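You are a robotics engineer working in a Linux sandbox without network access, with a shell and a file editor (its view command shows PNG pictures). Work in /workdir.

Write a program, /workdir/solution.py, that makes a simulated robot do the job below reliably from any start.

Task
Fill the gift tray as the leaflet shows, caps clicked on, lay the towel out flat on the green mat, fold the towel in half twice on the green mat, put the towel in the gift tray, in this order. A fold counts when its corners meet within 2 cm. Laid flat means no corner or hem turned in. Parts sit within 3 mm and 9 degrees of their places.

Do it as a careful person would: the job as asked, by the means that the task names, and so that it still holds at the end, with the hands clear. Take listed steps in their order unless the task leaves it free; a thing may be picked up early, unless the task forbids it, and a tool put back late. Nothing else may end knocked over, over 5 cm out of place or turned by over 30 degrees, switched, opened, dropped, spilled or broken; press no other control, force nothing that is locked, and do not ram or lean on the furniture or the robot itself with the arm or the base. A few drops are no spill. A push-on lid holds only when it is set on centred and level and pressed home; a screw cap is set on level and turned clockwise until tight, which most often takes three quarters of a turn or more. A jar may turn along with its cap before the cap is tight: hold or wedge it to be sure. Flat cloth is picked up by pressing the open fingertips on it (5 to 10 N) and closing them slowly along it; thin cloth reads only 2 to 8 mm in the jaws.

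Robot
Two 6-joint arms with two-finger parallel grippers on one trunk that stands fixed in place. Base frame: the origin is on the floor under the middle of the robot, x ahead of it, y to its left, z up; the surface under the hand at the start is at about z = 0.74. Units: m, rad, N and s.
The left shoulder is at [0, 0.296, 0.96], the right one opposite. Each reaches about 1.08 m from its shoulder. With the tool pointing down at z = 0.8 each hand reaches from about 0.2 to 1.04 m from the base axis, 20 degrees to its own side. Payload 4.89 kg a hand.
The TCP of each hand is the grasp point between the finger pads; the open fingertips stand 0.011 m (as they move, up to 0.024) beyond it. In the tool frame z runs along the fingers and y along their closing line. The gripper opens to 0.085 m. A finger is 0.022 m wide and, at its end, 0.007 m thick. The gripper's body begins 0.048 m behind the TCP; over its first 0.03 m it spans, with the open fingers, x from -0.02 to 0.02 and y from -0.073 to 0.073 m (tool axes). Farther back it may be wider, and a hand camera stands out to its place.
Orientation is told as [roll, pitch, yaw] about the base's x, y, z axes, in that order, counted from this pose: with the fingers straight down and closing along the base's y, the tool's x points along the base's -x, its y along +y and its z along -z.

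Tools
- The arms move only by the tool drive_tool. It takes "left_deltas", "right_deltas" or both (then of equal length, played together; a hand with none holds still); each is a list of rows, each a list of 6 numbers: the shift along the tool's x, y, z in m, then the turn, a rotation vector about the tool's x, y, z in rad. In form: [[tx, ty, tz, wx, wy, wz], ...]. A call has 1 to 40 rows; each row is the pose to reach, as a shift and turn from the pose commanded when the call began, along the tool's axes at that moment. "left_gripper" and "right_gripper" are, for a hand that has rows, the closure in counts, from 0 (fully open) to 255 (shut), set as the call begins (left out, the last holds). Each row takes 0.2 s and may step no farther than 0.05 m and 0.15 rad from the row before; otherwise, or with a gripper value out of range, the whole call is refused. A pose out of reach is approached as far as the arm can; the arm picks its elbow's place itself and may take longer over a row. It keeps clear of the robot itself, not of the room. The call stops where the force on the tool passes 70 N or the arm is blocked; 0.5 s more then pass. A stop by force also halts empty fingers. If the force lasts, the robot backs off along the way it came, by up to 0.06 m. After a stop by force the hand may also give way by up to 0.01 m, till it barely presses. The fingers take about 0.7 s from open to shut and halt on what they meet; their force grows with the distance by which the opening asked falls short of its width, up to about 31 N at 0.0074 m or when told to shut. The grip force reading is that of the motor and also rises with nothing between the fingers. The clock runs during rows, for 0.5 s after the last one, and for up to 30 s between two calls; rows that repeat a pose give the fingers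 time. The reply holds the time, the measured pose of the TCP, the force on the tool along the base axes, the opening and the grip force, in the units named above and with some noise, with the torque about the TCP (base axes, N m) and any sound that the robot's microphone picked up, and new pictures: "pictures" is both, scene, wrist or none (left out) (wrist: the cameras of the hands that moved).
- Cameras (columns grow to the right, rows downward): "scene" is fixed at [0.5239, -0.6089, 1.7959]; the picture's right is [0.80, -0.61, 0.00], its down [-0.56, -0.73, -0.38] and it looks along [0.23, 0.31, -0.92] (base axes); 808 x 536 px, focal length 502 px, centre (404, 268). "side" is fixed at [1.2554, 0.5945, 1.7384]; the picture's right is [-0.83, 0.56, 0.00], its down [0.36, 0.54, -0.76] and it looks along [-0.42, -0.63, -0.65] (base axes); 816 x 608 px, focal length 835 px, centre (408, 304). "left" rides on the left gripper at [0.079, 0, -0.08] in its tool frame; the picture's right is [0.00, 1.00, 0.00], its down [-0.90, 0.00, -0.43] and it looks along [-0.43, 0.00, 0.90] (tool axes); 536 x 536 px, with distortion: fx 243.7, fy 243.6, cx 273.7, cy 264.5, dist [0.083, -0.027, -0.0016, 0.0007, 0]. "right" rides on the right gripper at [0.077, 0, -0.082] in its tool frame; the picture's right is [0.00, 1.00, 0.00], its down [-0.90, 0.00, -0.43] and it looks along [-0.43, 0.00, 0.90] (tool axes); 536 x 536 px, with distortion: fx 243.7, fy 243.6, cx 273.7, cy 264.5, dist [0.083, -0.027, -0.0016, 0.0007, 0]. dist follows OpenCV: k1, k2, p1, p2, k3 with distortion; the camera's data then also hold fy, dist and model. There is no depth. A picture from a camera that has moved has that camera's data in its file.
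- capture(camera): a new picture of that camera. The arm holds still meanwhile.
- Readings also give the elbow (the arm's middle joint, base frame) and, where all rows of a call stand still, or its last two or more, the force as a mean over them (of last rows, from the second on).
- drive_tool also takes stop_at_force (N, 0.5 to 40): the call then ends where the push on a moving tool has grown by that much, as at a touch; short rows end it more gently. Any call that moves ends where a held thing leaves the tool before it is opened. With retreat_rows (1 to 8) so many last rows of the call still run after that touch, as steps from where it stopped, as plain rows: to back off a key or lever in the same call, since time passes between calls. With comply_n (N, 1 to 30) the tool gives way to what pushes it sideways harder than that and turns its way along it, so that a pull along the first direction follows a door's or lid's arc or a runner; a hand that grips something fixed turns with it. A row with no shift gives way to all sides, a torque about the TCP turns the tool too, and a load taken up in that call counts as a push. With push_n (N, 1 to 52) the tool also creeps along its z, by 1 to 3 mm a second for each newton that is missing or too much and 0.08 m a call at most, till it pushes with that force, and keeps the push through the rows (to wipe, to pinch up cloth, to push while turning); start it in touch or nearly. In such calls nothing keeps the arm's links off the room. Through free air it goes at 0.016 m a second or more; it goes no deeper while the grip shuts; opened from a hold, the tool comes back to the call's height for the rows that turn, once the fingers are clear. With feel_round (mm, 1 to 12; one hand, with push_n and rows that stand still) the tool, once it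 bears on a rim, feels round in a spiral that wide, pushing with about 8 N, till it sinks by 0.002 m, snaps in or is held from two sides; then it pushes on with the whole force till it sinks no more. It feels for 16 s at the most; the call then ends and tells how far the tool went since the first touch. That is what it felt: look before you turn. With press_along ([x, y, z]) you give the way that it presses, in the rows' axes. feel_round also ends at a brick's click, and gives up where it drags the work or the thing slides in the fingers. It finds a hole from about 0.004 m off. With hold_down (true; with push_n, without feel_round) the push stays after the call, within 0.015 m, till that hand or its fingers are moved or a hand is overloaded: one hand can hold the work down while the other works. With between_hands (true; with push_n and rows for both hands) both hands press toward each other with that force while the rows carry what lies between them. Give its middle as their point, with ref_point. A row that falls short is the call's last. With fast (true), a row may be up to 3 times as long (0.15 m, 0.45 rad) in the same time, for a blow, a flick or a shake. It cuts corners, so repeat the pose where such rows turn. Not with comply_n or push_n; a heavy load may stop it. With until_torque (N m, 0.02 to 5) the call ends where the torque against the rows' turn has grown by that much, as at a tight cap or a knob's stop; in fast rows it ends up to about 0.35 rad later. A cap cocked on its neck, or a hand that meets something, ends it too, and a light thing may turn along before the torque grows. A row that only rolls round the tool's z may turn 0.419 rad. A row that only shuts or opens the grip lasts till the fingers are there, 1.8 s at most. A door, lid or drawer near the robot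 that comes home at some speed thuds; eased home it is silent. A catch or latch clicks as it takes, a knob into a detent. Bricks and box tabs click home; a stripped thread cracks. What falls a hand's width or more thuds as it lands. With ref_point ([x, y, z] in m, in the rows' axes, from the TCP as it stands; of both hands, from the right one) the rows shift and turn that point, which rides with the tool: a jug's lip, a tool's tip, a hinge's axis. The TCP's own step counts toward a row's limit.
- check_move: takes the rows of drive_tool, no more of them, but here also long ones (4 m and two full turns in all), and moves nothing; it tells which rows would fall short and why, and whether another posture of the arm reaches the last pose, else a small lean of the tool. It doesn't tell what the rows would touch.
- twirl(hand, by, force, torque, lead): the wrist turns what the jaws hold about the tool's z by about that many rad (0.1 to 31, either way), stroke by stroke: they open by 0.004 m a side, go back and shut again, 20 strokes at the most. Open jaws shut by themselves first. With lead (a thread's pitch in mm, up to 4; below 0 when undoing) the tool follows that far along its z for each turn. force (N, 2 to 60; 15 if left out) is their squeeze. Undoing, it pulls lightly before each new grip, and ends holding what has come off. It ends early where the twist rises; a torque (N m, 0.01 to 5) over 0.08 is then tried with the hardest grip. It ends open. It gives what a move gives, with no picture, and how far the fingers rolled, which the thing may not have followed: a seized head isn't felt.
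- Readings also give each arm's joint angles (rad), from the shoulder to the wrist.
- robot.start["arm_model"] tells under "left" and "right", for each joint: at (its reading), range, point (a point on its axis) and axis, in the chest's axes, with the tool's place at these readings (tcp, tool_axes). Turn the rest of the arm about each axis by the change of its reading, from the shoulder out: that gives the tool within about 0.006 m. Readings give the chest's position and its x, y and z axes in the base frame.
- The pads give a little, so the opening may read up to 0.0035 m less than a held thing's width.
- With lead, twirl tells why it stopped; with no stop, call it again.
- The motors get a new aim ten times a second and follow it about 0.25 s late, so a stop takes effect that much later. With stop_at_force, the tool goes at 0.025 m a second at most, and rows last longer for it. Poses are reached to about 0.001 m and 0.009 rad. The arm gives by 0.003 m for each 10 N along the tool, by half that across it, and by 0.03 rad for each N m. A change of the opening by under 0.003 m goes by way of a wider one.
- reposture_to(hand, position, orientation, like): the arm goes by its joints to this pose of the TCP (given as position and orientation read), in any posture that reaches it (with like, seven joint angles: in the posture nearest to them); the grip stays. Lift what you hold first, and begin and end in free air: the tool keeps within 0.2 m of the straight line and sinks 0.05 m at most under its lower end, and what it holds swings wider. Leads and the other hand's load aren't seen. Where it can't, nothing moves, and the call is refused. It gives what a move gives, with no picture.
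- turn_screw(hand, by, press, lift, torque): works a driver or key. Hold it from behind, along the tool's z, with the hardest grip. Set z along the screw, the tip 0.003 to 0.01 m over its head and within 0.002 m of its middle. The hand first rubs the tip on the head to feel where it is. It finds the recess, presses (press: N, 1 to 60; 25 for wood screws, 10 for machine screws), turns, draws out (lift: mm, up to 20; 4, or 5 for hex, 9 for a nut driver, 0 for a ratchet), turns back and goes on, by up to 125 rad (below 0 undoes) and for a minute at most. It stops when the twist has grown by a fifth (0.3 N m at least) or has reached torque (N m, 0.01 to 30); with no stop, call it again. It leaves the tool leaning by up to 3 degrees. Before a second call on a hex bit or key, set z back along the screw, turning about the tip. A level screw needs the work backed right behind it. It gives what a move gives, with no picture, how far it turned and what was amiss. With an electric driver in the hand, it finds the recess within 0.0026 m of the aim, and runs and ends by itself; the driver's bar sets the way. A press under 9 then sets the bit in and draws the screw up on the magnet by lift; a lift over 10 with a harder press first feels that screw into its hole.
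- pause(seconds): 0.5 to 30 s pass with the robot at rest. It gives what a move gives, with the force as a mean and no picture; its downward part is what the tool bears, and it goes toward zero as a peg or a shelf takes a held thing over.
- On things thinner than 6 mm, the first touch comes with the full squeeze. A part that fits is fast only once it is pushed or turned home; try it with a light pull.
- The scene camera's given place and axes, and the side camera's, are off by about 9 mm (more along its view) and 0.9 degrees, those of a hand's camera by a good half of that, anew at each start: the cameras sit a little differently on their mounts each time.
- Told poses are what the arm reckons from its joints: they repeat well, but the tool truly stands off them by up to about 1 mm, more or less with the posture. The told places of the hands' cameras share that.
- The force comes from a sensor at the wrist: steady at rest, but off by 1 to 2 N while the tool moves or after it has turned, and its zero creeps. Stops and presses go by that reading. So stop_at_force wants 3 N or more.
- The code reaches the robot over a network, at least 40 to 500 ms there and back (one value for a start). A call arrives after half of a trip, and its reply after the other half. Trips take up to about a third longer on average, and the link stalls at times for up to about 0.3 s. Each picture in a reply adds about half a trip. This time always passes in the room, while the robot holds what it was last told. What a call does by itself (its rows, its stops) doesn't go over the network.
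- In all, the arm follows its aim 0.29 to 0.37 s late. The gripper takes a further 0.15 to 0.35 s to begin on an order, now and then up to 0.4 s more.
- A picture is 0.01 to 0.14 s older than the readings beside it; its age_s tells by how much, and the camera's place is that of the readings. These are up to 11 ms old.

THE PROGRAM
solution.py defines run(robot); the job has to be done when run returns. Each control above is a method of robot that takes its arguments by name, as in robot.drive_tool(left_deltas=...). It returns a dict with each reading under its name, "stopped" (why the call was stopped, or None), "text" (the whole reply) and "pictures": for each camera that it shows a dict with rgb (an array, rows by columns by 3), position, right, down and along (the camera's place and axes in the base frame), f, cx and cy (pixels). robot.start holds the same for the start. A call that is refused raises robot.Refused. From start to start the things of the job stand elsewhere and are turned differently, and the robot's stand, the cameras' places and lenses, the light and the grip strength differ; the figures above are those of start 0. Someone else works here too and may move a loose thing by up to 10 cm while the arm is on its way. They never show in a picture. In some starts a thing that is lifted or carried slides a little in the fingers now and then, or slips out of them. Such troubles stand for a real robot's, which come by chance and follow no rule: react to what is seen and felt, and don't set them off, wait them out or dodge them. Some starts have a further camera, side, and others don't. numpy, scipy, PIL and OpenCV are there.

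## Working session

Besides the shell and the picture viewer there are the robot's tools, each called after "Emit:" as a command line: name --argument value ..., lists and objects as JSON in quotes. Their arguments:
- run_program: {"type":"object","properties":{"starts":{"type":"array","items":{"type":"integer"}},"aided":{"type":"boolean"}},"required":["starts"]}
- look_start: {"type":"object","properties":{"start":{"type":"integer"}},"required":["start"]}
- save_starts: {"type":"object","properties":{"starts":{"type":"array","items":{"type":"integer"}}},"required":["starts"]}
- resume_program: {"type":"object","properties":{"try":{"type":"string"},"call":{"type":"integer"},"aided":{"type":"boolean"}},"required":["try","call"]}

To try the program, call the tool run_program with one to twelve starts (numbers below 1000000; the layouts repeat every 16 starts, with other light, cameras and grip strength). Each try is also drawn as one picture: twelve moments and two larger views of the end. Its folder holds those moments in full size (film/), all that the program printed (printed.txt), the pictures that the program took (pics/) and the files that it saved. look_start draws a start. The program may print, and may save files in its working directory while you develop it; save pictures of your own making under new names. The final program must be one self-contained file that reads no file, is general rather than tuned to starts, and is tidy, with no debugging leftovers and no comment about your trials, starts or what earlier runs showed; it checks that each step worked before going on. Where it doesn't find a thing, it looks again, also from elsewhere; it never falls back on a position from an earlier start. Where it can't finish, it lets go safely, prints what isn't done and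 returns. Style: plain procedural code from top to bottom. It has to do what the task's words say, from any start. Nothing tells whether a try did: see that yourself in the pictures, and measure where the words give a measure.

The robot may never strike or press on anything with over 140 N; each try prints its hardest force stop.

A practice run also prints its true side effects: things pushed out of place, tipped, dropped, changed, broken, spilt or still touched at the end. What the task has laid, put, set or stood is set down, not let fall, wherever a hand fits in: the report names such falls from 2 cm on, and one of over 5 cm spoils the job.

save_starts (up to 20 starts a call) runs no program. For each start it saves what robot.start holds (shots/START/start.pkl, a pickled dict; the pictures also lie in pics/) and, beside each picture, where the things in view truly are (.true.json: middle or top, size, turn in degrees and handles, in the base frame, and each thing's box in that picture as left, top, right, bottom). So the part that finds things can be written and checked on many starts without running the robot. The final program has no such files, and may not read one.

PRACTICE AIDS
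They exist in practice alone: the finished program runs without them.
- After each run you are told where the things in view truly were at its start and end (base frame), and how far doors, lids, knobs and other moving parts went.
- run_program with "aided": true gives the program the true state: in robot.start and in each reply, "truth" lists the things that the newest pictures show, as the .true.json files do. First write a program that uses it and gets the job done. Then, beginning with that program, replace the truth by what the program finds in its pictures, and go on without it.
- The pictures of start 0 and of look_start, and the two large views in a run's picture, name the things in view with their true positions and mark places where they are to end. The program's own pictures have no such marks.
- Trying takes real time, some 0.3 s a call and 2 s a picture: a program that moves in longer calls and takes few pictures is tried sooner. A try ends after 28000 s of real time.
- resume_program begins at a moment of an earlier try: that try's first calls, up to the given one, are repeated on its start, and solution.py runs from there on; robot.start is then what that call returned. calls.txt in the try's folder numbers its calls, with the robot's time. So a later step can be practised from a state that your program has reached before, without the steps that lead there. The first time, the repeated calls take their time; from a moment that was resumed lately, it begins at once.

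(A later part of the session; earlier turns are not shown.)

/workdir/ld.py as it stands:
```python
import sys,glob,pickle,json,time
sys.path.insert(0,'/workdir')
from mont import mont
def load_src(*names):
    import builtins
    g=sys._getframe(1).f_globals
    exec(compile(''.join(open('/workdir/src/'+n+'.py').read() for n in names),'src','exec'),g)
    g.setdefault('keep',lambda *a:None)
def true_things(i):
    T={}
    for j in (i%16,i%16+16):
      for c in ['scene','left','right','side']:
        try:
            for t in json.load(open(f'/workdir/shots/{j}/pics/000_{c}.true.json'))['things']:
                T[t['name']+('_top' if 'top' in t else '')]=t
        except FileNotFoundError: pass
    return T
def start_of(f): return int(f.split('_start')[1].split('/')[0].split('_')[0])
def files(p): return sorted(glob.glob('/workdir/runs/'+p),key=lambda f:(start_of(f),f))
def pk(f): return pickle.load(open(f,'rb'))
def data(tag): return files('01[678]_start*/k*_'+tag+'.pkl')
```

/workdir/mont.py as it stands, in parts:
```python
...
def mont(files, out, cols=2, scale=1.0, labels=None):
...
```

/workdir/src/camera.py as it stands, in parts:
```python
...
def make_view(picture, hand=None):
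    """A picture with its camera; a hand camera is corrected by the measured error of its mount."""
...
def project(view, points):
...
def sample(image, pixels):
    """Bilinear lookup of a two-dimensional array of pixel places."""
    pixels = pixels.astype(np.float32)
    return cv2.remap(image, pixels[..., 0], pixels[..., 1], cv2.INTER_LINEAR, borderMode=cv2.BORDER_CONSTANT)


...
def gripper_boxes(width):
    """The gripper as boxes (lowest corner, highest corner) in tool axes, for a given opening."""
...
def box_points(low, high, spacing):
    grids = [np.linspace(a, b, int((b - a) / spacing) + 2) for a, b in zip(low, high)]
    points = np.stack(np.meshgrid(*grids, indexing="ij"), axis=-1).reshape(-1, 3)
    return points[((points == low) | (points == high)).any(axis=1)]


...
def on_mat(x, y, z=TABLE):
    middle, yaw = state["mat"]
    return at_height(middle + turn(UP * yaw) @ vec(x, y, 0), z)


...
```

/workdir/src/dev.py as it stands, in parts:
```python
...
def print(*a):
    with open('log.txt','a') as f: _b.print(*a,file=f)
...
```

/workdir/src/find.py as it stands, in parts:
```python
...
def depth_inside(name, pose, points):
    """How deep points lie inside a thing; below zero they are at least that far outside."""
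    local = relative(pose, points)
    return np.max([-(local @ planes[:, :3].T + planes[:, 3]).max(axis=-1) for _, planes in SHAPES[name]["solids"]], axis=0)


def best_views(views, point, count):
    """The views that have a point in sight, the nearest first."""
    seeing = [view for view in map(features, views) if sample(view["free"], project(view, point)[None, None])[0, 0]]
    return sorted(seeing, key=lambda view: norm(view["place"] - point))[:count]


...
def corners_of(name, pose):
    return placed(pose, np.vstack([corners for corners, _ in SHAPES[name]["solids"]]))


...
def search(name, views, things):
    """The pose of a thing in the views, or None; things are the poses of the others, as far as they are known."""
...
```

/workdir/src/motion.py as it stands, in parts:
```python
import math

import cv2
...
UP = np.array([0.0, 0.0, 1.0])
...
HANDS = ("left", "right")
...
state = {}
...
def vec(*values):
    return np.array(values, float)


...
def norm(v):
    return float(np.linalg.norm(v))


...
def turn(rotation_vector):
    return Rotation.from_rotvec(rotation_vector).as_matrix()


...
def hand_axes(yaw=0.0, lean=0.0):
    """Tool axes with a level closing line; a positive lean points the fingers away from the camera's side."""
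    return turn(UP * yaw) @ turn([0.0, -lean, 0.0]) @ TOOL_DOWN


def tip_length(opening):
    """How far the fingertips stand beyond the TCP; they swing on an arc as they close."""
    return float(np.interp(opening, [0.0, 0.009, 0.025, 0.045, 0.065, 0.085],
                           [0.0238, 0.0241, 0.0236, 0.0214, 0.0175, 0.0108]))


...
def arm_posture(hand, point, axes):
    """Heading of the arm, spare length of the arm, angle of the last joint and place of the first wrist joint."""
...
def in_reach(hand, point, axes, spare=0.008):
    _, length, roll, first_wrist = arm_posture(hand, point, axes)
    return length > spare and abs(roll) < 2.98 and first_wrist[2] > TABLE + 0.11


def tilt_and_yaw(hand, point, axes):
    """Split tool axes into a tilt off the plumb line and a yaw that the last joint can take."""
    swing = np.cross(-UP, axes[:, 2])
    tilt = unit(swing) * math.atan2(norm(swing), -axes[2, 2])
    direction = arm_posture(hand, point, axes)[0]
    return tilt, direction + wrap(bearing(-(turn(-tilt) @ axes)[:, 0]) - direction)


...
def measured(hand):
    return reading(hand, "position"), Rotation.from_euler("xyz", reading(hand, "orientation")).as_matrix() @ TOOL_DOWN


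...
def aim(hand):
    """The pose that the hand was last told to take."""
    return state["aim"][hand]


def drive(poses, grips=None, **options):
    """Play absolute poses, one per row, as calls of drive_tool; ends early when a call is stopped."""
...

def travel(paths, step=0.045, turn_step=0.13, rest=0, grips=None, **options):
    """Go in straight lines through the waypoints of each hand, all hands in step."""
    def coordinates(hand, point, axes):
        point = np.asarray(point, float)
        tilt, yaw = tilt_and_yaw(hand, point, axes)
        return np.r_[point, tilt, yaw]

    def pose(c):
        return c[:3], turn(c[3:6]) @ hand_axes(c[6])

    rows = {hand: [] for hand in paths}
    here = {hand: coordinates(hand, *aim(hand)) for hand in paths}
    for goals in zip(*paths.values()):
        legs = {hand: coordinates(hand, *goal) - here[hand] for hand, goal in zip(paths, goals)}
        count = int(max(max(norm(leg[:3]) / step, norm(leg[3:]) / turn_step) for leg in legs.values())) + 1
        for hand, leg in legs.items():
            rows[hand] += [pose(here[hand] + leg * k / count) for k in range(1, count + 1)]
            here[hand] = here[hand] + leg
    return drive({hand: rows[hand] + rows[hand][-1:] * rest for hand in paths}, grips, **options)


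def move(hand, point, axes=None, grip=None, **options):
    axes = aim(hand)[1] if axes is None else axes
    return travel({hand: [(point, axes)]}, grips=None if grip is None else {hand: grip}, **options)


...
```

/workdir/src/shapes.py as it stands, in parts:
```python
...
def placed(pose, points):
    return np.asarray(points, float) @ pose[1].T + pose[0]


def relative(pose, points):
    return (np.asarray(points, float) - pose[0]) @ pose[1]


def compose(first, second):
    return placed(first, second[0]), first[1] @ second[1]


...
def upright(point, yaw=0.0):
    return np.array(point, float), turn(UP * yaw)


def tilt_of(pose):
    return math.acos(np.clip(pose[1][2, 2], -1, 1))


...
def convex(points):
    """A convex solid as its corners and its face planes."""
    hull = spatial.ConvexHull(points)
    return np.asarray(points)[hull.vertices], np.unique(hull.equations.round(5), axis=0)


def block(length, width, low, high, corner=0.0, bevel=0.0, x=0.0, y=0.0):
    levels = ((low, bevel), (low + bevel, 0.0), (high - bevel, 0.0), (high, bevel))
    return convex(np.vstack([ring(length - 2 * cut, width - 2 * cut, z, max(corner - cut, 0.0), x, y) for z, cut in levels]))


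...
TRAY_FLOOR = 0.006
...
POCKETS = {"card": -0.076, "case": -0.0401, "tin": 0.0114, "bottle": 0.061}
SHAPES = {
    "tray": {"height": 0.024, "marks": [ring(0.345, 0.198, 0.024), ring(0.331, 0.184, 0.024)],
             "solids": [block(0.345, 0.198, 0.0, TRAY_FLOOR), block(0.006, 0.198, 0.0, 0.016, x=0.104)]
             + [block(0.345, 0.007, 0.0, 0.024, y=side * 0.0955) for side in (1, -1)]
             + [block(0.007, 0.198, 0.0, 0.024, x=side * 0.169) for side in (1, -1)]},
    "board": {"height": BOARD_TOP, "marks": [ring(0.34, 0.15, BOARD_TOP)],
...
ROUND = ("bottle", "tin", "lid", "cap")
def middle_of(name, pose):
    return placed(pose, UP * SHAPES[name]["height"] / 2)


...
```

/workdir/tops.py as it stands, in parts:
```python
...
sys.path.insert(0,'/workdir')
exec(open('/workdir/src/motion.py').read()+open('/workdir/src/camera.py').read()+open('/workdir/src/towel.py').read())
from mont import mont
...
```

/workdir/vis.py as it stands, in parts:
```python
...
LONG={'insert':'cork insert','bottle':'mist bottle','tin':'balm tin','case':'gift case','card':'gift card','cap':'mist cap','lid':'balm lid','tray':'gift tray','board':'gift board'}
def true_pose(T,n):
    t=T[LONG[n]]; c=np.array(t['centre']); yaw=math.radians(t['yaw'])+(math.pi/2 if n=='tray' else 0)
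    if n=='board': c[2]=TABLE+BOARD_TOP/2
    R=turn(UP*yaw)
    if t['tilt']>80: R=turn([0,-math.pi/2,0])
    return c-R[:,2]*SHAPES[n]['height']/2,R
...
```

```bash
cd /workdir && cat > t7.py <<'E'
from vis import *
ims=[]
for f in data('survey'):
    vs,mat,mount,T,sc=pk(f)
    s=f'{start_of(f)%16:2d} '
    for n in ['tray','board','insert','bottle','tin','case','card','cap','lid']:
        t=T.get(LONG[n]); 
        s+=f"{n[:4]} {t['centre'][0]:.3f},{t['centre'][1]:.3f},{t['centre'][2]:.3f}"+(f" y{t['yaw']:.0f}" if n in('insert','case','board') else '')+(f" t{t['tilt']}" if t['tilt'] else '')+' | ' if t else n+' ? | '
    print(s)
E
python t7.py; ls v; cat t2.py | head -40
```

```text
 0 tray 0.785,-0.395,0.752 | boar 0.799,-0.595,0.750 y-176 | inse 0.847,-0.646,0.767 y107 | bott 0.756,-0.546,0.791 | tin 0.651,-0.702,0.756 | case 1.010,-0.596,0.749 y-92 | card 0.654,-0.639,0.777 | cap 0.584,-0.561,0.751 | lid 0.684,-0.562,0.757 | 
 1 tray 0.785,-0.445,0.752 | boar 0.785,-0.650,0.750 y-180 | inse 0.854,-0.766,0.764 y122 t5 | bott 0.686,-0.744,0.780 | tin 0.899,-0.581,0.767 | case 0.995,-0.568,0.749 y-15 | card 0.637,-0.685,0.777 | cap 0.591,-0.591,0.751 | lid 0.830,-0.616,0.757 | 
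 2 tray 0.785,-0.445,0.752 | boar 0.785,-0.650,0.750 y-180 | inse 0.850,-0.686,0.767 y-180 | bott 0.678,-0.644,0.791 | tin 0.790,-0.623,0.767 | case 0.970,-0.621,0.755 y176 t22 | card 0.637,-0.685,0.777 | cap 0.613,-0.740,0.751 | lid 0.728,-0.783,0.746 | 
 3 tray 0.785,-0.445,0.752 | boar 0.785,-0.650,0.750 y-180 | inse 0.807,-0.712,0.767 y-178 | bott 0.599,-0.689,0.780 | tin 0.794,-0.605,0.767 | case 0.953,-0.647,0.760 y152 | card 0.637,-0.685,0.777 | cap 0.631,-0.764,0.751 | lid 0.771,-0.827,0.746 | 
 4 tray 0.835,-0.395,0.752 | boar 0.835,-0.600,0.750 y-180 | inse 0.773,-0.730,0.756 y-167 | bott 1.022,-0.528,0.780 | tin 1.025,-0.635,0.756 | case 0.950,-0.643,0.760 y103 | card 0.687,-0.635,0.777 | cap 0.633,-0.587,0.753 t89 | lid 0.820,-0.616,0.757 | 
 5 tray 0.835,-0.445,0.752 | boar 0.835,-0.650,0.750 y-180 | inse 0.900,-0.686,0.767 y-180 | bott 0.725,-0.690,0.791 | tin 0.855,-0.754,0.756 | case 1.038,-0.652,0.749 y125 | card 0.687,-0.685,0.777 | cap 0.772,-0.621,0.762 | lid 0.833,-0.587,0.757 | 
 6 tray 0.785,-0.445,0.752 | boar 0.785,-0.650,0.750 y-180 | inse 0.850,-0.686,0.767 y-180 | bott 0.716,-0.767,0.780 | tin 0.895,-0.754,0.756 | case 0.643,-0.621,0.760 y-21 | card 0.637,-0.685,0.777 | cap 0.992,-0.598,0.751 | lid 0.686,-0.719,0.757 | 
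 7 tray 0.785,-0.445,0.752 | boar 0.785,-0.650,0.750 y-180 | inse 0.895,-0.677,0.767 y-1 | bott 0.594,-0.630,0.780 | tin 0.590,-0.694,0.756 | case 0.827,-0.753,0.749 y-89 | card 0.637,-0.685,0.777 | cap 0.924,-0.588,0.762 | lid 0.754,-0.780,0.746 | 
 8 tray 0.785,-0.445,0.752 | boar 0.785,-0.650,0.750 y-180 | inse 0.884,-0.691,0.767 y16 | bott 0.676,-0.675,0.791 | tin 0.750,-0.760,0.756 | case 1.002,-0.601,0.749 y20 | card 0.637,-0.685,0.777 | cap 0.657,-0.581,0.762 | lid 0.735,-0.655,0.757 | 
 9 tray 0.785,-0.395,0.752 | boar 0.785,-0.600,0.750 y-180 | inse 0.856,-0.736,0.762 y-150 t5 | bott 0.671,-0.598,0.791 | tin 0.617,-0.568,0.767 | case 0.987,-0.568,0.749 y160 | card 0.637,-0.635,0.777 | cap 0.590,-0.638,0.753 t90 | lid 0.702,-0.754,0.746 | 
10 tray 0.835,-0.395,0.752 | boar 0.836,-0.600,0.750 y-177 | inse 1.028,-0.635,0.764 y72 t9 | bott 0.796,-0.668,0.791 | tin 0.875,-0.735,0.756 | case 0.913,-0.553,0.760 y47 | card 0.690,-0.642,0.777 | cap 0.727,-0.725,0.751 | lid 0.748,-0.575,0.757 | 
11 tray 0.835,-0.395,0.752 | boar 0.856,-0.603,0.750 y-175 | inse 0.909,-0.732,0.763 y-82 t4 | bott 0.769,-0.582,0.791 | tin 0.812,-0.735,0.756 | case 0.916,-0.545,0.760 y-49 | card 0.712,-0.650,0.777 | cap 1.043,-0.599,0.756 t27 | lid 0.700,-0.590,0.757 | 
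12 tray 0.785,-0.445,0.752 | boar 0.785,-0.650,0.750 y-180 | inse 0.897,-0.692,0.767 y168 | bott 0.953,-0.593,0.791 | tin 0.841,-0.773,0.756 | case 0.779,-0.779,0.749 y-108 | card 0.637,-0.685,0.777 | cap 0.583,-0.650,0.751 | lid 0.736,-0.646,0.757 | 
13 tray 0.785,-0.445,0.752 | boar 0.769,-0.654,0.750 y178 | inse 0.942,-0.686,0.767 y3 t7 | bott 0.752,-0.677,0.791 | tin 0.804,-0.752,0.756 | case 0.694,-0.602,0.760 y-19 | card 0.620,-0.683,0.777 | cap 0.648,-0.770,0.751 | lid 0.781,-0.605,0.757 | 
14 tray 0.835,-0.445,0.752 | boar 0.835,-0.650,0.750 y-180 | inse 0.824,-0.720,0.767 y36 | bott 0.662,-0.747,0.780 | tin 1.003,-0.718,0.767 | case 0.885,-0.604,0.760 y-33 | card 0.687,-0.685,0.777 | cap 0.749,-0.588,0.762 | lid 0.640,-0.607,0.746 | 
15 tray 0.785,-0.445,0.752 | boar 0.785,-0.650,0.750 y-180 | inse 0.853,-0.739,0.766 y128 t6 | bott 0.719,-0.770,0.780 | tin 0.594,-0.750,0.756 | case 0.794,-0.595,0.760 y-93 | card 0.637,-0.685,0.777 | cap 0.583,-0.609,0.753 t90 | lid 0.732,-0.622,0.757 | 
a.png
b.png
sc0.png
sc1.png
sc2.png
sc3.png
t1.txt
t2.txt
from ld import *
load_src('motion','camera')
def rect(v,c,ex,ey,hx,hy,cell):
    a,b=np.meshgrid(np.arange(-hx,hx,cell),np.arange(hy,-hy,-cell))
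    P=c+a[...,None]*ex+b[...,None]*ey
    return cv2.remap(v['rgb'],*[project(v,P)[...,k].astype(np.float32) for k in (0,1)],cv2.INTER_CUBIC)[...,::-1].copy()
def grid(im,hx,hy,cell,step=0.01):
    im=np.clip(im.astype(float)*min(2.5,220/np.percentile(im,99)),0,255).astype(np.uint8)
    for x in np.arange(-0.2,0.2,step):
        for y in np.arange(-0.2,0.2,step):
            if abs(x)<hx and abs(y)<hy: cv2.circle(im,(int(round((x+hx)/cell)),int(round((hy-y)/cell))),1 if abs(x)>1e-6 and abs(y)>1e-6 else 2,(0,255,0),-1)
    return im
if __name__=='__main__':
  ims=[]
  for f in data('insert'):
    if start_of(f) not in (2,4,7): continue
    vs,T=pk(f); t=T['cork insert']; yaw=math.radians(t['yaw'])
    for v in vs:
        ims.append(grid(rect(v,np.array(t['centre'])+UP*0.016,heading(yaw),heading(yaw+math.pi/2),0.1,0.04,0.0003),0.1,0.04,0.0003))
  mont(ims,'v/a.png',3,1.0)
  ims=[]
  for tag,name in (('tin','balm tin'),('bottle','mist bottle')):
   for f in data(tag):
    if start_of(f) not in (4,5,30): continue
    vs,T=pk(f); t=T[name]; c=np.array(t['centre'])
    for v in vs:
        d=unit(c-v['place']); ex=unit(np.cross(d,UP)); ey=np.cross(ex,d)
        print(tag,round(math.degrees(math.acos(-d[2]))),end='; ')
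        ims.append(grid(rect(v,c,ex,ey,0.03,0.045,0.0002),0.03,0.045,0.0002))
  mont(ims,'v/b.png',6,1.0)
```

```bash
cd /workdir && cat > t8.py <<'E'
from vis import *
ims=[]
for s in (0,1,2,3,5,6):
    S=pk(f'shots/{s}/start.pkl')
    state['reply']=S; state['mount']={}
    for cam in ('scene','side'):
        if cam not in S['pictures']: continue
        v=make_view(S['pictures'][cam])
        for h in HANDS:
            p,R=measured(h)
            c=project(v,p+R@vec(0.03,0,-0.09))
            if not(30<c[0]<v['rgb'].shape[1]-30 and 30<c[1]<v['rgb'].shape[0]-30): continue
            half=0.16*v['focal'][0]/norm(p-v['place']); z=200/half
            M=np.array([[z,0,200-z*c[0]],[0,z,200-z*c[1]]])
            im=cv2.warpAffine(v['rgb'][...,::-1].copy(),M,(400,400),flags=cv2.INTER_CUBIC)
            im=(255*(im/255.)**0.5).astype(np.uint8)
            lo,hi=vec(0.055,-0.025,-0.11),vec(0.1,0.025,-0.07)
            cs=box(lo,hi)[0]
            for a in cs:
                for b in cs:
                    if (a!=b).sum()==1:
                        A,B=[tuple((M@np.r_[project(v,p+R@x),1]).astype(int)) for x in (a,b)]
                        cv2.line(im,A,B,(0,255,0),1)
            ims.append(im)
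print(len(ims)); mont(ims[:8],'v/a.png',4,1.0)
E
python t8.py
```

```text
18
```

View /workdir/v/a.png

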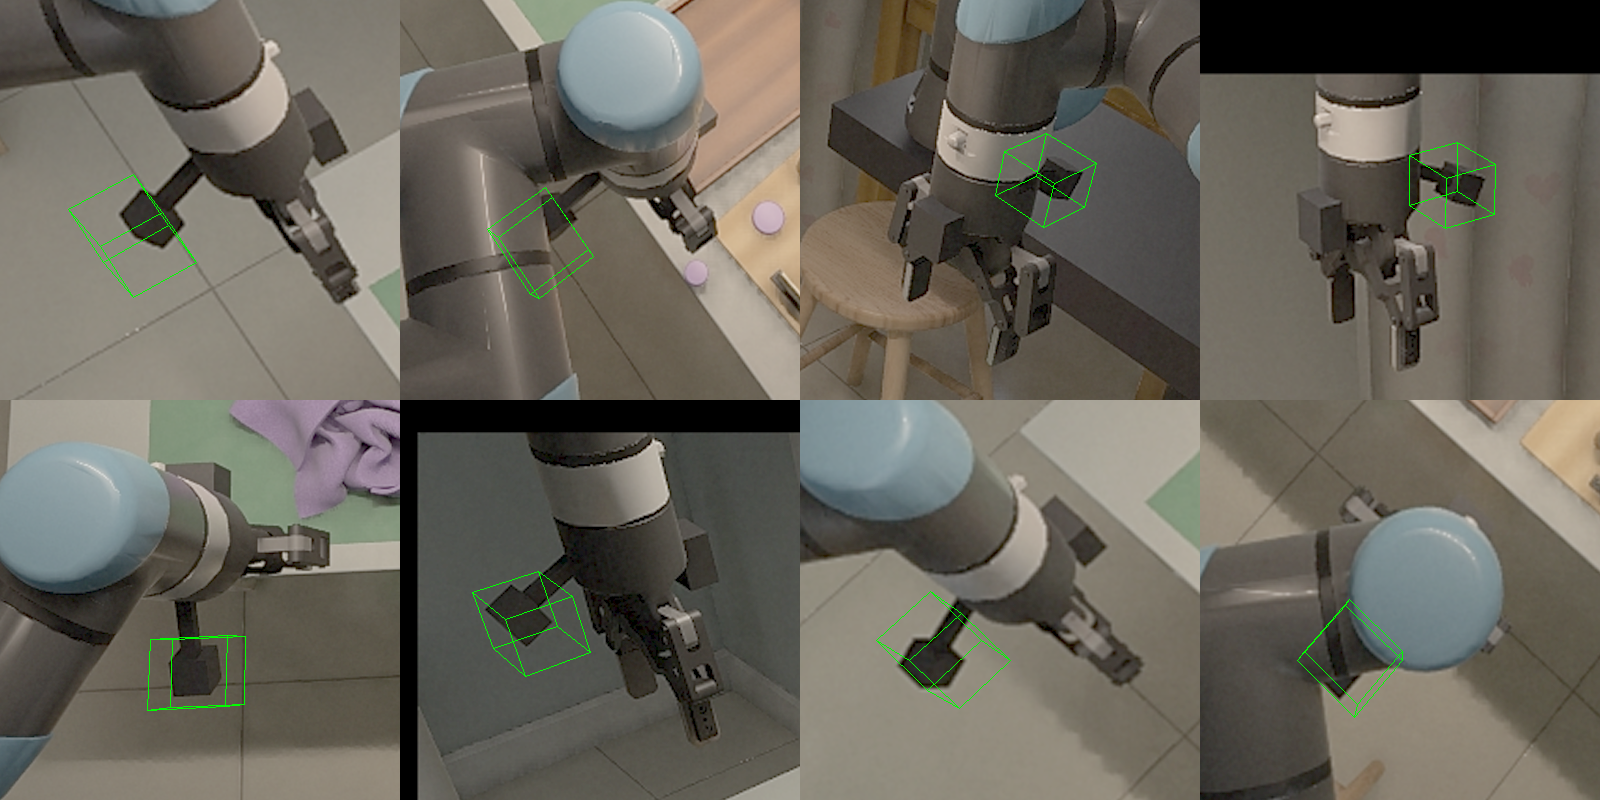

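```bash
cd /workdir && python - <<'E'
import re
s=open('src/motion.py').read()
old=s[s.index("def travel(paths"):s.index("def move(hand")]
new='''def straight_rows(paths, step=0.045, turn_step=0.13):
    """Rows in straight lines through the poses of each hand, all hands in step; the first pose is left out."""
    def coordinates(hand, point, axes):
        point = np.asarray(point, float)
        tilt, yaw = tilt_and_yaw(hand, point, axes)
        return np.r_[point, tilt, yaw]

    rows = {hand: [] for hand in paths}
    stops = np.array([[coordinates(hand, *pose) for pose in path] for hand, path in paths.items()]).swapaxes(0, 1)
    for here, legs in zip(stops, np.diff(stops, axis=0)):
        count = int(max(max(norm(leg[:3]) / step, norm(leg[3:]) / turn_step) for leg in legs)) + 1
        for hand, start, leg in zip(paths, here, legs):
            rows[hand] += [(c[:3], turn(c[3:6]) @ hand_axes(c[6])) for c in np.linspace(start, start + leg, count + 1)[1:]]
    return rows


def travel(paths, step=0.045, turn_step=0.13, rest=0, grips=None, **options):
    """Take the hands through their waypoints and hold them for some rows at the last."""
    rows = straight_rows({hand: [aim(hand)] + list(path) for hand, path in paths.items()}, step, turn_step)
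    return drive({hand: rows[hand] + rows[hand][-1:] * rest for hand in paths}, grips, **options)


'''
s=s.replace(old,new)
s=s.replace("import math\n","import functools\nimport math\n",1)
open('src/motion.py','w').write(s)
E
cat > src/grasp.py <<'E'


# ---------------------------------------------------------------- choosing how to hold a part

ARM = "right"
POCKET_DEPTHS = {"card": 0.02, "case": 0.008, "tin": 0.012, "bottle": 0.024}
# For each part: what it goes in or on, its place there, and how far it slides in.
SEATS = {
    "insert": ("tray", upright((0.1365, 0, TRAY_FLOOR), -math.pi / 2), 0.018),
    "lid": ("tin", upright((0, 0, 0.023)), 0.009),
    "cap": ("bottle", upright((0, 0, 0.062)), 0.018),
    **{name: ("insert", upright((POCKETS[name], 0, 0.032 - depth)), depth) for name, depth in POCKET_DEPTHS.items()},
}
# For each part: its width between the fingers, the stretch of its height that they may bear on, the yaws
# at which they can close on it, and in how many ways it can be turned in its place.
ANY_YAW = np.arange(24) * math.pi / 12
GRIPS = {
    "insert": (0.055, 0.0205, 0.032, ANY_YAW[::12], 1),
    "tin": (0.034, 0.0145, 0.027, ANY_YAW, 24),
    "bottle": (0.026, 0.034, 0.06, ANY_YAW, 24),
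    "lid": (0.0355, 0.0022, 0.012, ANY_YAW, 24),
    "cap": (0.0255, 0.005, 0.023, ANY_YAW, 24),
    "card": (0.003, 0.03, 0.052, ANY_YAW[6::12], 2),
    "case": (0.0345, 0.01, 0.017, ANY_YAW[::6], 1),
}
LEANS = np.arange(-8, 9) * 0.1
SHAPES["leaflet"] = {"solids": [convex([(x, y, z) for y in (-0.15, 0.4) for x, z in ((0.19, 0), (0.4, 0), (0.287, 0.27))])]}
SHAPES["table"] = {"solids": [block(3.0, 3.0, -1.0, 0.0)]}


@functools.lru_cache(None)
def hand_points(width):
    """Points all over the gripper, its camera and the wrist, in tool axes."""
    boxes = gripper_boxes(width) + [(vec(0.04, -0.016, -0.115), vec(0.1, 0.016, -0.068)),
                                    (vec(-0.066, -0.02, -0.12), vec(-0.04, 0.02, -0.07)),
                                    (vec(-0.045, -0.045, -0.3), vec(0.045, 0.045, -0.15))]
    return np.vstack([box_points(low, high, max(0.004, norm(high - low) / 10)) for low, high in boxes])


@functools.lru_cache(None)
def bounds(name):
    corners = corners_of(name, upright((0, 0, 0)))
    return corners.min(axis=0), corners.max(axis=0)


def obstacles(without=()):
    things = dict(state["things"], table=upright(on_mat(0, 0)), leaflet=state["leaflet"])
    return {name: pose for name, pose in things.items() if name not in without}


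def gaps(points, things, limit=0.012):
    """How far some points stay from each thing, up to a limit."""
    found = []
    for name, pose in things.items():
        low, high = bounds(name)
        local = relative(pose, points)
        near = points[((local > low - limit) & (local < high + limit)).all(axis=1)]
        found.append(min(limit, -depth_inside(name, pose, near).max()) if len(near) else limit)
    return np.array(found)


def raised(pose, height):
    return pose[0] + UP * height, pose[1]


def backed(pose, distance):
    return pose[0] - pose[1][:, 2] * distance, pose[1]


def grasp(name, yaw, lean, bite=0.008, skew=0.0):
    """The tool's pose in a part's own frame; bite is how far the fingertips go past the part's axis."""
    width, low, high = GRIPS[name][:3]
    axes = hand_axes(yaw, lean) @ turn([skew, 0, 0])
    tip = low + 0.011 * abs(math.sin(lean)) - 0.02 * abs(skew)
    bite = min(bite, (high - tip) / 2 / math.cos(lean))
    return UP * (tip + bite * math.cos(lean)) + axes[:, 2] * (bite - tip_length(width)), axes


def way_in(name):
    """How far behind a grasp the fingers are clear of the part."""
    return SHAPES[name]["height"] - GRIPS[name][1] + 0.008


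def awkwardness(name, tool, play, lift, things):
    """A cost for taking or leaving a part in this tool pose, with the fingers opened by play; inf if it can't be."""
    if not all(in_reach(ARM, *pose, spare=0.004) for pose in (tool, raised(tool, lift), backed(tool, way_in(name)))):
        return math.inf
    room = gaps(placed(tool, hand_points(round(GRIPS[name][0] + play, 3))), things)
    _, spare, roll, _ = arm_posture(ARM, *raised(tool, lift))
    if room.min() < 0.001:
        return math.inf
    return np.sum((1 - room / 0.012) ** 2) + 4 * (1 + tool[1][2, 2]) + 0.02 * roll ** 2 + 20 * max(0.0, 0.03 - spare)


def plan_transfer(name, pose, goal, lift, skews=(0.0,)):
    """The best (cost, grasp for taking, grasp for leaving) to bring a part from its pose to a goal, or None."""
    things = obstacles([name])
    yaws, ways = GRIPS[name][3:]
    plans = []
    for lean in LEANS:
        for bite, skew in [(bite, skew) for bite in (0.008, 0.001)[:1 + (tilt_of(pose) > 0.3)] for skew in skews]:
            grasps = [grasp(name, yaw, lean, bite, skew) for yaw in yaws]
            taking = [awkwardness(name, compose(pose, g), 0.014, 0.02, things) for g in grasps]
            if min(taking) < math.inf:
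                leaving = [awkwardness(name, compose(goal, g), 0.008, lift, things) for g in grasps]
                plans += [(taking[i] + leaving[k] + 5 * abs(skew) + 30 * (0.008 - bite), grasps[i], grasps[k])
                          for i in range(len(yaws)) for k in range(len(yaws)) if (i - k) * ways % len(yaws) == 0]
    return min((plan for plan in plans if plan[0] < math.inf), key=lambda plan: plan[0], default=None)


def seat_of(name):
    base, place, _ = SEATS[name]
    return compose(state["things"][base], place)


def plan_stopover(name, pose):
    """Where no one grasp serves: a place in the tray's big compartment, and the plan for getting the part there."""
    options = []
    for yaw in ANY_YAW[::24 if name in ROUND else 2]:
        stop = compose(state["things"]["tray"], upright((-0.04, 0, TRAY_FLOOR), yaw))
        if gaps(corners_of(name, raised(stop, 0.013)), obstacles([name])).min() > 0.01:
            onward = plan_transfer(name, stop, seat_of(name), SEATS[name][2] + 0.006)
            plan = onward and (plan_transfer(name, pose, stop, 0.02) or plan_transfer(name, pose, stop, 0.02, (-0.4, -0.3, -0.2, 0.2, 0.3, 0.4)))
            if plan:
                options.append((plan[0] + onward[0], stop, plan))
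    return min(options, key=lambda option: option[0], default=(None, None, None))[1:]
E
sed -i 's/^FLAT_THINGS = .*/THINGS = tuple(SHAPES)\n&/' src/shapes.py
cat > t9.py <<'E'
import os; os.environ['OMP_NUM_THREADS']='1'; os.environ['OPENBLAS_NUM_THREADS']='1'
from vis import *
load_src('grasp')
def desc(tool):
    t,y=tilt_and_yaw('right',*tool); _,sp,roll,_=arm_posture('right',*tool)
    return f"y{math.degrees(y):.0f} l{math.degrees(-math.asin(tool[1][2,0])):.0f} k{math.degrees(math.asin(tool[1][2,1])):.0f} s{sp*1000:.0f}"
if __name__=='__main__':
  for f in data('survey')[int(sys.argv[1])::2]:
    vs,mat,mount,T,sc=pk(f); state['mat']=mat
    fn=f'v/things{start_of(f)%16}.pkl'
    if not os.path.exists(fn):
        things={}
        for n in THINGS:
            p=search(n,vs,things); things[n]=p if p is not None and norm(middle_of(n,p)-middle_of(n,true_pose(T,n)))<0.01 else true_pose(T,n)
        if tilt_of(things['cap'])>1.4: things['cap']=true_pose(T,'cap')
        pickle.dump(things,open(fn,'wb'))
    state['things']=things=pk(fn); state['leaflet']=things['tray']
    t0=time.time(); line=''
    for n in ['insert','tin','bottle','lid','cap','card','case']:
        pose=things[n]; goal=seat_of(n)
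        plan=plan_transfer(n,pose,goal,SEATS[n][2]+0.006)
        line+=f' |{n} '
        if not plan:
            stop,p1=plan_stopover(n,pose)
            if not p1: line+='FAIL'; things[n]=goal; continue
            line+=f'STOP({p1[0]:.1f} {desc(compose(pose,p1[1]))}) '; pose=stop
            plan=plan_transfer(n,pose,goal,SEATS[n][2]+0.006)
        line+=f'{plan[0]:.1f} {desc(compose(pose,plan[1]))}>{desc(compose(goal,plan[2]))}'
        things[n]=goal
    print(start_of(f)%16,f'{time.time()-t0:.0f}s',line,flush=True)
E
(python t9.py 0 > v/t1.txt 2>&1 & python t9.py 1 > v/t2.txt 2>&1; wait); cat v/t1.txt v/t2.txt | sort -n
```

```text
0 5s  |insert 0.5 y-73 l0 k0 s106>y90 l-0 k0 s63 |tin 0.6 y-90 l-0 k0 s273>y-15 l-0 k-0 s61 |bottle 0.0 y-18 l0 k0 s216>y-60 l-0 k-0 s60 |lid 0.8 y2 l-0 k0 s288>y-45 l-0 k-0 s60 |cap 0.4 y-26 l-0 k0 s388>y-15 l-0 k-0 s55 |card 0.0 y-86 l0 k0 s291>y0 l-0 k-0 s55 |case STOP(3.2 y-183 l-46 k0 s117) 0.6 y30 l-0 k0 s242>y-90 l0 k-0 s59
1 7s  |insert 0.5 y-58 l-4 k3 s51>y90 l-0 k0 s63 |tin 0.5 y-65 l-0 k0 s71>y-15 l-0 k-0 s61 |bottle 0.0 y-38 l-0 k-0 s220>y-60 l-0 k-0 s56 |lid 0.8 y-29 l-0 k-0 s132>y-45 l-0 k-0 s60 |cap 0.4 y-7 l-0 k-0 s373>y-15 l-0 k-0 s52 |card 0.0 y-89 l-0 k-0 s289>y0 l-0 k-0 s59 |case FAIL
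2 9s  |insert 0.5 y0 l0 k0 s91>y90 l-0 k0 s62 |tin 0.5 y-26 l0 k0 s167>y-15 l-0 k-0 s60 |bottle 0.0 y-29 l-0 k0 s265>y-60 l-0 k-0 s55 |lid 0.9 y-39 l0 k0 s166>y-45 l-0 k-0 s59 |cap 0.4 y-114 l0 k-0 s289>y-15 l-0 k-0 s51 |card 0.0 y-90 l0 k-0 s288>y0 l-0 k-0 s58 |case STOP(4.4 y-3 l13 k10 s42) 0.6 y-30 l-0 k-0 s241>y90 l-0 k0 s61
3 3s  |insert 0.5 y2 l0 k-0 s123>y90 l-0 k0 s62 |tin 0.5 y-17 l0 k0 s168>y-15 l-0 k-0 s60 |bottle 0.0 y-15 l-0 k-0 s323>y-60 l-0 k-0 s55 |lid 0.9 y-32 l0 k-0 s108>y-45 l-0 k-0 s59 |cap 0.4 y-61 l0 k-0 s261>y-15 l-0 k-0 s51 |card 0.0 y-90 l-0 k-0 s289>y0 l-0 k-0 s58 |case 0.8 y-28 l11 k-0 s53>y90 l11 k0 s60
4 1s  |insert 0.9 y14 l0 k-0 s149>y90 l0 k0 s13 |tin 1.2 y0 l23 k0 s31>y0 l23 k0 s110 |bottle 0.8 y-3 l17 k-0 s31>y-60 l17 k-0 s50 |lid 0.9 y-25 l6 k-0 s168>y-45 l6 k-0 s29 |cap 2.9 y0 l44 k0 s490>y-105 l-46 k-0 s34 |card 0.1 y-90 l6 k-0 s270>y0 l6 k0 s32 |case 1.2 y-76 l11 k-0 s32>y90 l11 k0 s12
5 4s  |insert 0.9 y0 l0 k0 s43>y90 l-0 k0 s12 |tin 0.6 y-90 l6 k0 s72>y-15 l6 k-0 s36 |bottle 0.2 y-14 l11 k-0 s257>y-60 l11 k-0 s35 |lid 1.0 y-62 l6 k-0 s152>y-45 l6 k-0 s28 |cap 0.5 y-25 l6 k-0 s212>y0 l6 k-0 s28 |card 0.1 y-91 l6 k-0 s252>y0 l6 k-0 s35 |case STOP(2.3 y35 l34 k0 s10) 1.0 y30 l-0 k0 s191>y-90 l0 k-0 s11
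6 2s  |insert 0.5 y-0 l0 k-0 s91>y90 l-0 k0 s62 |tin 0.6 y-84 l6 k0 s37>y-15 l6 k-0 s86 |bottle 0.0 y-40 l0 k0 s182>y-60 l-0 k-0 s56 |lid 0.9 y-40 l-0 k0 s233>y-45 l-0 k-0 s59 |cap 3.2 y63 l34 k-0 s8>y-30 l34 k-0 s177 |card 0.0 y-90 l0 k-0 s289>y0 l-0 k-0 s59 |case 0.6 y-22 l0 k0 s310>y-90 l0 k-0 s61
7 3s  |insert 0.5 y-1 l0 k0 s51>y-90 l-0 k-0 s63 |tin 0.8 y25 l11 k0 s363>y-15 l11 k-0 s111 |bottle 0.0 y-35 l0 k-0 s352>y-60 l-0 k-0 s56 |lid 0.8 y-44 l0 k-0 s146>y-45 l-0 k-0 s59 |cap 0.3 y-32 l0 k0 s45>y-15 l-0 k-0 s51 |card 0.0 y-90 l0 k-0 s289>y0 l-0 k0 s59 |case 0.6 y-89 l-0 k-0 s90>y-90 l-0 k-0 s61
8 7s  |insert 0.5 y16 l0 k0 s57>y-90 l0 k-0 s64 |tin 0.5 y-78 l0 k0 s158>y-15 l-0 k-0 s62 |bottle 0.0 y-20 l0 k-0 s258>y-60 l-0 k-0 s57 |lid 0.8 y-23 l-0 k-0 s213>y-45 l-0 k-0 s61 |cap 0.3 y-55 l-0 k-0 s310>y-15 l-0 k-0 s53 |card 0.0 y-90 l0 k-0 s289>y-0 l-0 k-0 s60 |case FAIL
9 6s  |insert 0.5 y30 l3 k4 s60>y90 l0 k-0 s62 |tin 0.5 y-21 l-0 k0 s350>y-15 l0 k0 s60 |bottle 0.0 y-11 l-0 k-0 s286>y-60 l0 k0 s58 |lid 0.8 y-38 l0 k-0 s204>y-45 l0 k0 s59 |cap 3.0 y-0 l44 k0 s511>y-105 l-46 k0 s81 |card 0.1 y-90 l-0 k-0 s307>y-0 l0 k0 s53 |case FAIL
10 3s  |insert STOP(5.4 y63 l31 k-12 s6) 0.9 y0 l-0 k-0 s190>y-90 l0 k-0 s12 |tin 0.6 y-19 l6 k-0 s78>y-15 l6 k-0 s36 |bottle 0.2 y-25 l6 k-0 s172>y0 l6 k-0 s36 |lid 0.9 y-12 l6 k-0 s249>y-45 l6 k-0 s28 |cap 0.4 y-35 l6 k-0 s219>y0 l6 k-0 s31 |card 0.1 y-88 l6 k-0 s266>y0 l6 k-0 s31 |case 1.1 y48 l-0 k0 s62>y-90 l0 k-0 s9
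11 2s  |insert 1.1 y-82 l3 k0 s26>y-90 l6 k-0 s11 |tin 0.6 y-31 l6 k-0 s136>y-15 l6 k-0 s36 |bottle 0.2 y-29 l6 k-0 s221>y0 l6 k-0 s35 |lid 0.9 y-37 l6 k-0 s290>y-45 l6 k-0 s28 |cap 2.4 y11 l21 k1 s5>y-15 l46 k-0 s166 |card 0.1 y-86 l6 k0 s243>y0 l6 k-0 s30 |case 1.1 y-49 l-0 k-0 s60>y-90 l0 k-0 s8
12 3s  |insert 0.5 y-13 l0 k0 s44>y90 l-0 k-0 s61 |tin 0.5 y-32 l0 k-0 s67>y-15 l0 k-0 s59 |bottle 0.1 y-27 l6 k-0 s37>y-60 l6 k0 s70 |lid 0.9 y-22 l0 k-0 s213>y-45 l0 k-0 s58 |cap 0.4 y-18 l0 k0 s358>y-15 l0 k-0 s50 |card 0.0 y-89 l0 k-0 s289>y-0 l0 k-0 s57 |case 0.6 y-108 l-0 k0 s122>y-90 l0 k0 s60
13 3s  |insert 0.7 y3 l11 k1 s46>y-90 l17 k-0 s63 |tin 0.7 y-99 l0 k-0 s111>y-15 l-0 k-0 s61 |bottle 0.0 y-32 l-0 k0 s185>y-60 l-0 k-0 s56 |lid 0.8 y-21 l0 k-0 s182>y-45 l-0 k-0 s59 |cap 0.4 y-37 l-0 k-0 s243>y-15 l-0 k-0 s51 |card 0.1 y-93 l-0 k-0 s305>y0 l-0 k-0 s59 |case 0.6 y-20 l-0 k-0 s268>y-90 l0 k-0 s61
14 2s  |insert 0.9 y36 l0 k-0 s103>y-90 l-0 k-0 s12 |tin 1.2 y-24 l23 k0 s31>y-15 l23 k0 s106 |bottle 0.2 y-3 l6 k-0 s263>y0 l6 k0 s32 |lid 1.0 y5 l6 k0 s344>y-45 l6 k-0 s29 |cap 0.4 y-22 l6 k0 s243>y0 l6 k0 s28 |card 0.1 y-90 l6 k-0 s253>y0 l6 k0 s35 |case 1.0 y-33 l-0 k-0 s80>y-90 l-0 k-0 s11
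15 3s  |insert 0.5 y-53 l-4 k4 s61>y90 l-0 k0 s63 |tin 0.5 y-97 l-0 k0 s300>y-15 l-0 k-0 s61 |bottle 0.0 y-38 l0 k0 s178>y-60 l0 k-0 s56 |lid 0.9 y-35 l0 k-0 s225>y-45 l-0 k-0 s60 |cap 2.9 y-0 l44 k0 s531>y-105 l-46 k-0 s66 |card 0.0 y-90 l-0 k-0 s289>y0 l-0 k-0 s59 |case 0.6 y-93 l0 k0 s171>y-90 l0 k-0 s62
```

```bash
cd /workdir && cat > t10.py <<'E'
from vis import *
ims=[]
for f in data('survey'):
    vs,mat,mount,T,sc=pk(f)
    k=[n for n in T if 'leaf' in n or 'sheet' in n]
    t=T[k[0]] if k else None
    print(start_of(f)%16,k,t and (np.round(np.array(t['centre'])-T['gift tray']['centre'],3),t['size'],t['yaw'],t['tilt']))
    if start_of(f)%16 in (1,4,8):
        ims+=[(255*(vs[i]['rgb'][...,::-1]/255.)**0.7).astype(np.uint8) for i in (0,7)]
mont(ims,'v/a.png',3,1.0)
E
python t10.py
```

```text
0 ['gift leaflet'] (array([0.294, 0.142, 0.121]), [0.42, 0.193, 0.265], -90.0, 0)
1 ['gift leaflet'] (array([0.285, 0.125, 0.121]), [0.42, 0.193, 0.265], -90.0, 0)
2 ['gift leaflet'] (array([0.302, 0.098, 0.121]), [0.42, 0.193, 0.265], -88.0, 0)
3 ['gift leaflet'] (array([0.304, 0.069, 0.121]), [0.42, 0.193, 0.265], -92.0, 0)
4 ['gift leaflet'] (array([0.301, 0.118, 0.121]), [0.42, 0.193, 0.265], -93.0, 0)
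5 ['gift leaflet'] (array([0.292, 0.064, 0.121]), [0.42, 0.193, 0.265], -88.0, 0)
6 ['gift leaflet'] (array([0.301, 0.173, 0.121]), [0.42, 0.193, 0.265], -91.0, 0)
7 ['gift leaflet'] (array([0.294, 0.076, 0.121]), [0.42, 0.193, 0.265], -88.0, 0)
8 ['gift leaflet'] (array([0.286, 0.123, 0.121]), [0.42, 0.193, 0.265], -89.0, 0)
9 ['gift leaflet'] (array([0.297, 0.146, 0.121]), [0.42, 0.193, 0.265], -90.0, 0)
10 ['gift leaflet'] (array([0.299, 0.087, 0.121]), [0.42, 0.193, 0.265], -92.0, 0)
11 ['gift leaflet'] (array([0.3  , 0.113, 0.121]), [0.42, 0.193, 0.265], -93.0, 0)
12 ['gift leaflet'] (array([0.299, 0.14 , 0.121]), [0.42, 0.193, 0.265], -89.0, 0)
13 ['gift leaflet'] (array([0.297, 0.184, 0.121]), [0.42, 0.193, 0.265], -91.0, 0)
14 ['gift leaflet'] (array([0.3  , 0.109, 0.121]), [0.42, 0.193, 0.265], -88.0, 0)
15 ['gift leaflet'] (array([0.285, 0.125, 0.121]), [0.42, 0.193, 0.265], -90.0, 0)
```

View /workdir/v/a.png

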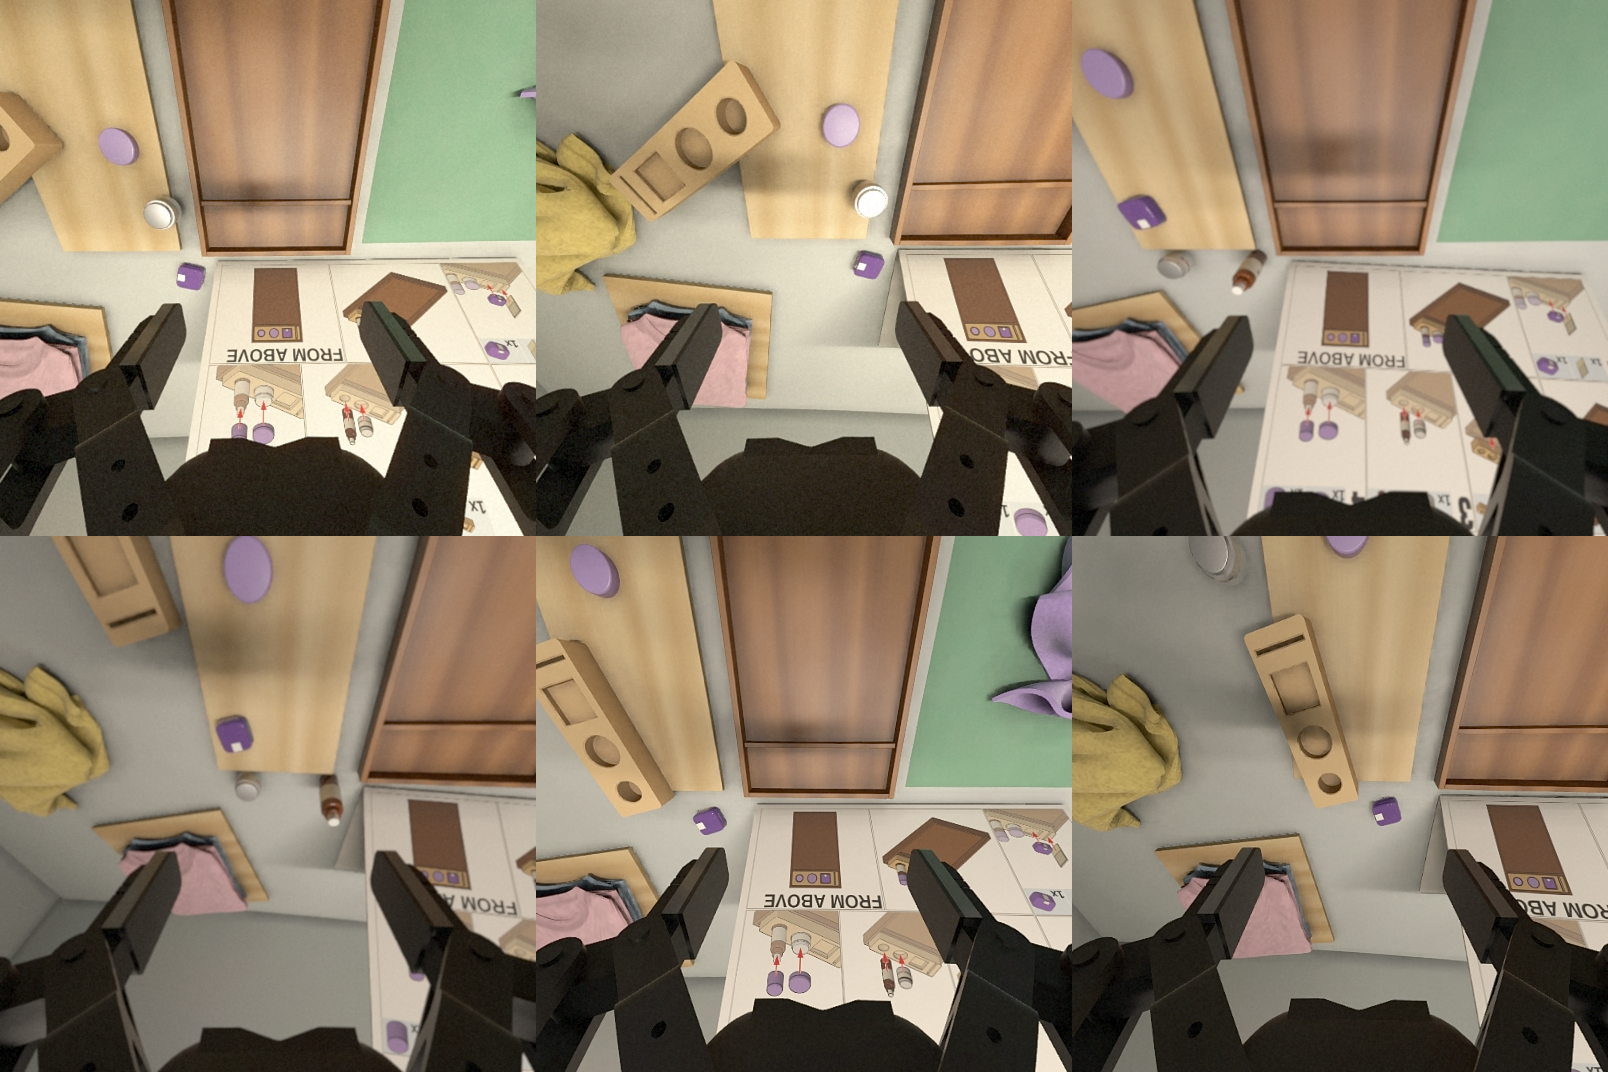

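```bash
cd /workdir && cat > t11.py <<'E'
from vis import *
import warnings; warnings.simplefilter('ignore')
def find_leaflet(views, tray):
    y, z = np.meshgrid(np.arange(-0.22, 0.02, 0.002), np.arange(0.01, 0.16, 0.004))
    feet = np.arange(0.175, 0.23, 0.005)
    steps = np.zeros((len(feet), y.shape[1]))
    for k, foot in enumerate(feet):
        face = placed(tray, np.stack([foot + 0.364 * z, y, z], axis=-1))
        found = []
        for view in map(features, views):
            pixels = project(view, face)
            seen = cv2.erode(sample(view["free"], pixels), np.ones((3, 5))) > 0
            step = np.abs(cv2.Sobel(np.log(sample(view["smooth"][..., :3], pixels) + 20), cv2.CV_32F, 1, 0)).max(axis=2)
            found.append(np.ma.masked_array(ndimage.maximum_filter1d(step, 3, axis=1), ~seen))
        steps[k] = np.ma.median(np.ma.vstack(found), axis=0).filled(0)
    return feet,y[0],steps
ims=[]
for f in data('survey'):
    vs,mat,mount,T,sc=pk(f)
    tray=pk(f'v/things{start_of(f)%16}.pkl')['tray']
    t=T['gift leaflet']; d=np.array(t['centre'])-T['gift tray']['centre']; a=math.radians(t['yaw']+90)
    c=d+turn(UP*a)@vec(-0.0965,-0.21,0)
    feet,ys,S=find_leaflet(best_views(vs,placed(tray,(0.22,-0.1,0.06)),4),tray)
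    pr=S.max(0); pk_=[i for i in range(1,len(ys)-1) if pr[i]==pr[max(0,i-4):i+5].max()]
    print(start_of(f)%16,c[:2].round(3),len(best_views(vs,placed(tray,(0.22,-0.1,0.06)),8)),' '.join(f'{ys[i]:.3f}/{feet[S[:,i].argmax()]:.3f}:{pr[i]:.2f}' for i in pk_ if pr[i]>0.15 and ys[i]<c[1]+0.03))
E
python t11.py
```

```text
0 [ 0.197 -0.068] 6 -0.094/0.210:0.31 -0.068/0.205:1.21
1 [ 0.189 -0.085] 5 -0.094/0.175:2.28
2 [ 0.213 -0.115] 6 -0.118/0.215:2.74
3 [ 0.2   -0.138] 4 -0.138/0.220:2.32
4 [ 0.194 -0.087] 6 -0.144/0.175:0.51 -0.120/0.175:0.95 -0.088/0.195:1.30
5 [ 0.203 -0.149] 6 -0.190/0.175:0.17 -0.146/0.215:2.06
6 [ 0.201 -0.035] 6 -0.038/0.210:1.48
7 [ 0.205 -0.137] 6 -0.206/0.180:0.53 -0.194/0.230:0.63 -0.136/0.215:2.40
8 [ 0.193 -0.089] 5 -0.142/0.190:0.30 -0.092/0.185:1.97
9 [ 0.201 -0.064] 5 -0.092/0.175:0.24 -0.066/0.210:1.40 -0.064/0.210:1.40
10 [ 0.195 -0.12 ] 6 -0.122/0.200:2.17
11 [ 0.193 -0.092] 6 -0.098/0.185:2.22
12 [ 0.206 -0.072] 6 -0.146/0.175:0.34 -0.124/0.175:0.40 -0.094/0.230:0.25 -0.072/0.215:1.15 -0.070/0.215:1.15
13 [ 0.197 -0.024] 6 -0.212/0.175:0.28 -0.024/0.215:1.48
14 [ 0.211 -0.104] 6 -0.108/0.205:1.66
15 [ 0.189 -0.085] 6 -0.092/0.180:1.57
```

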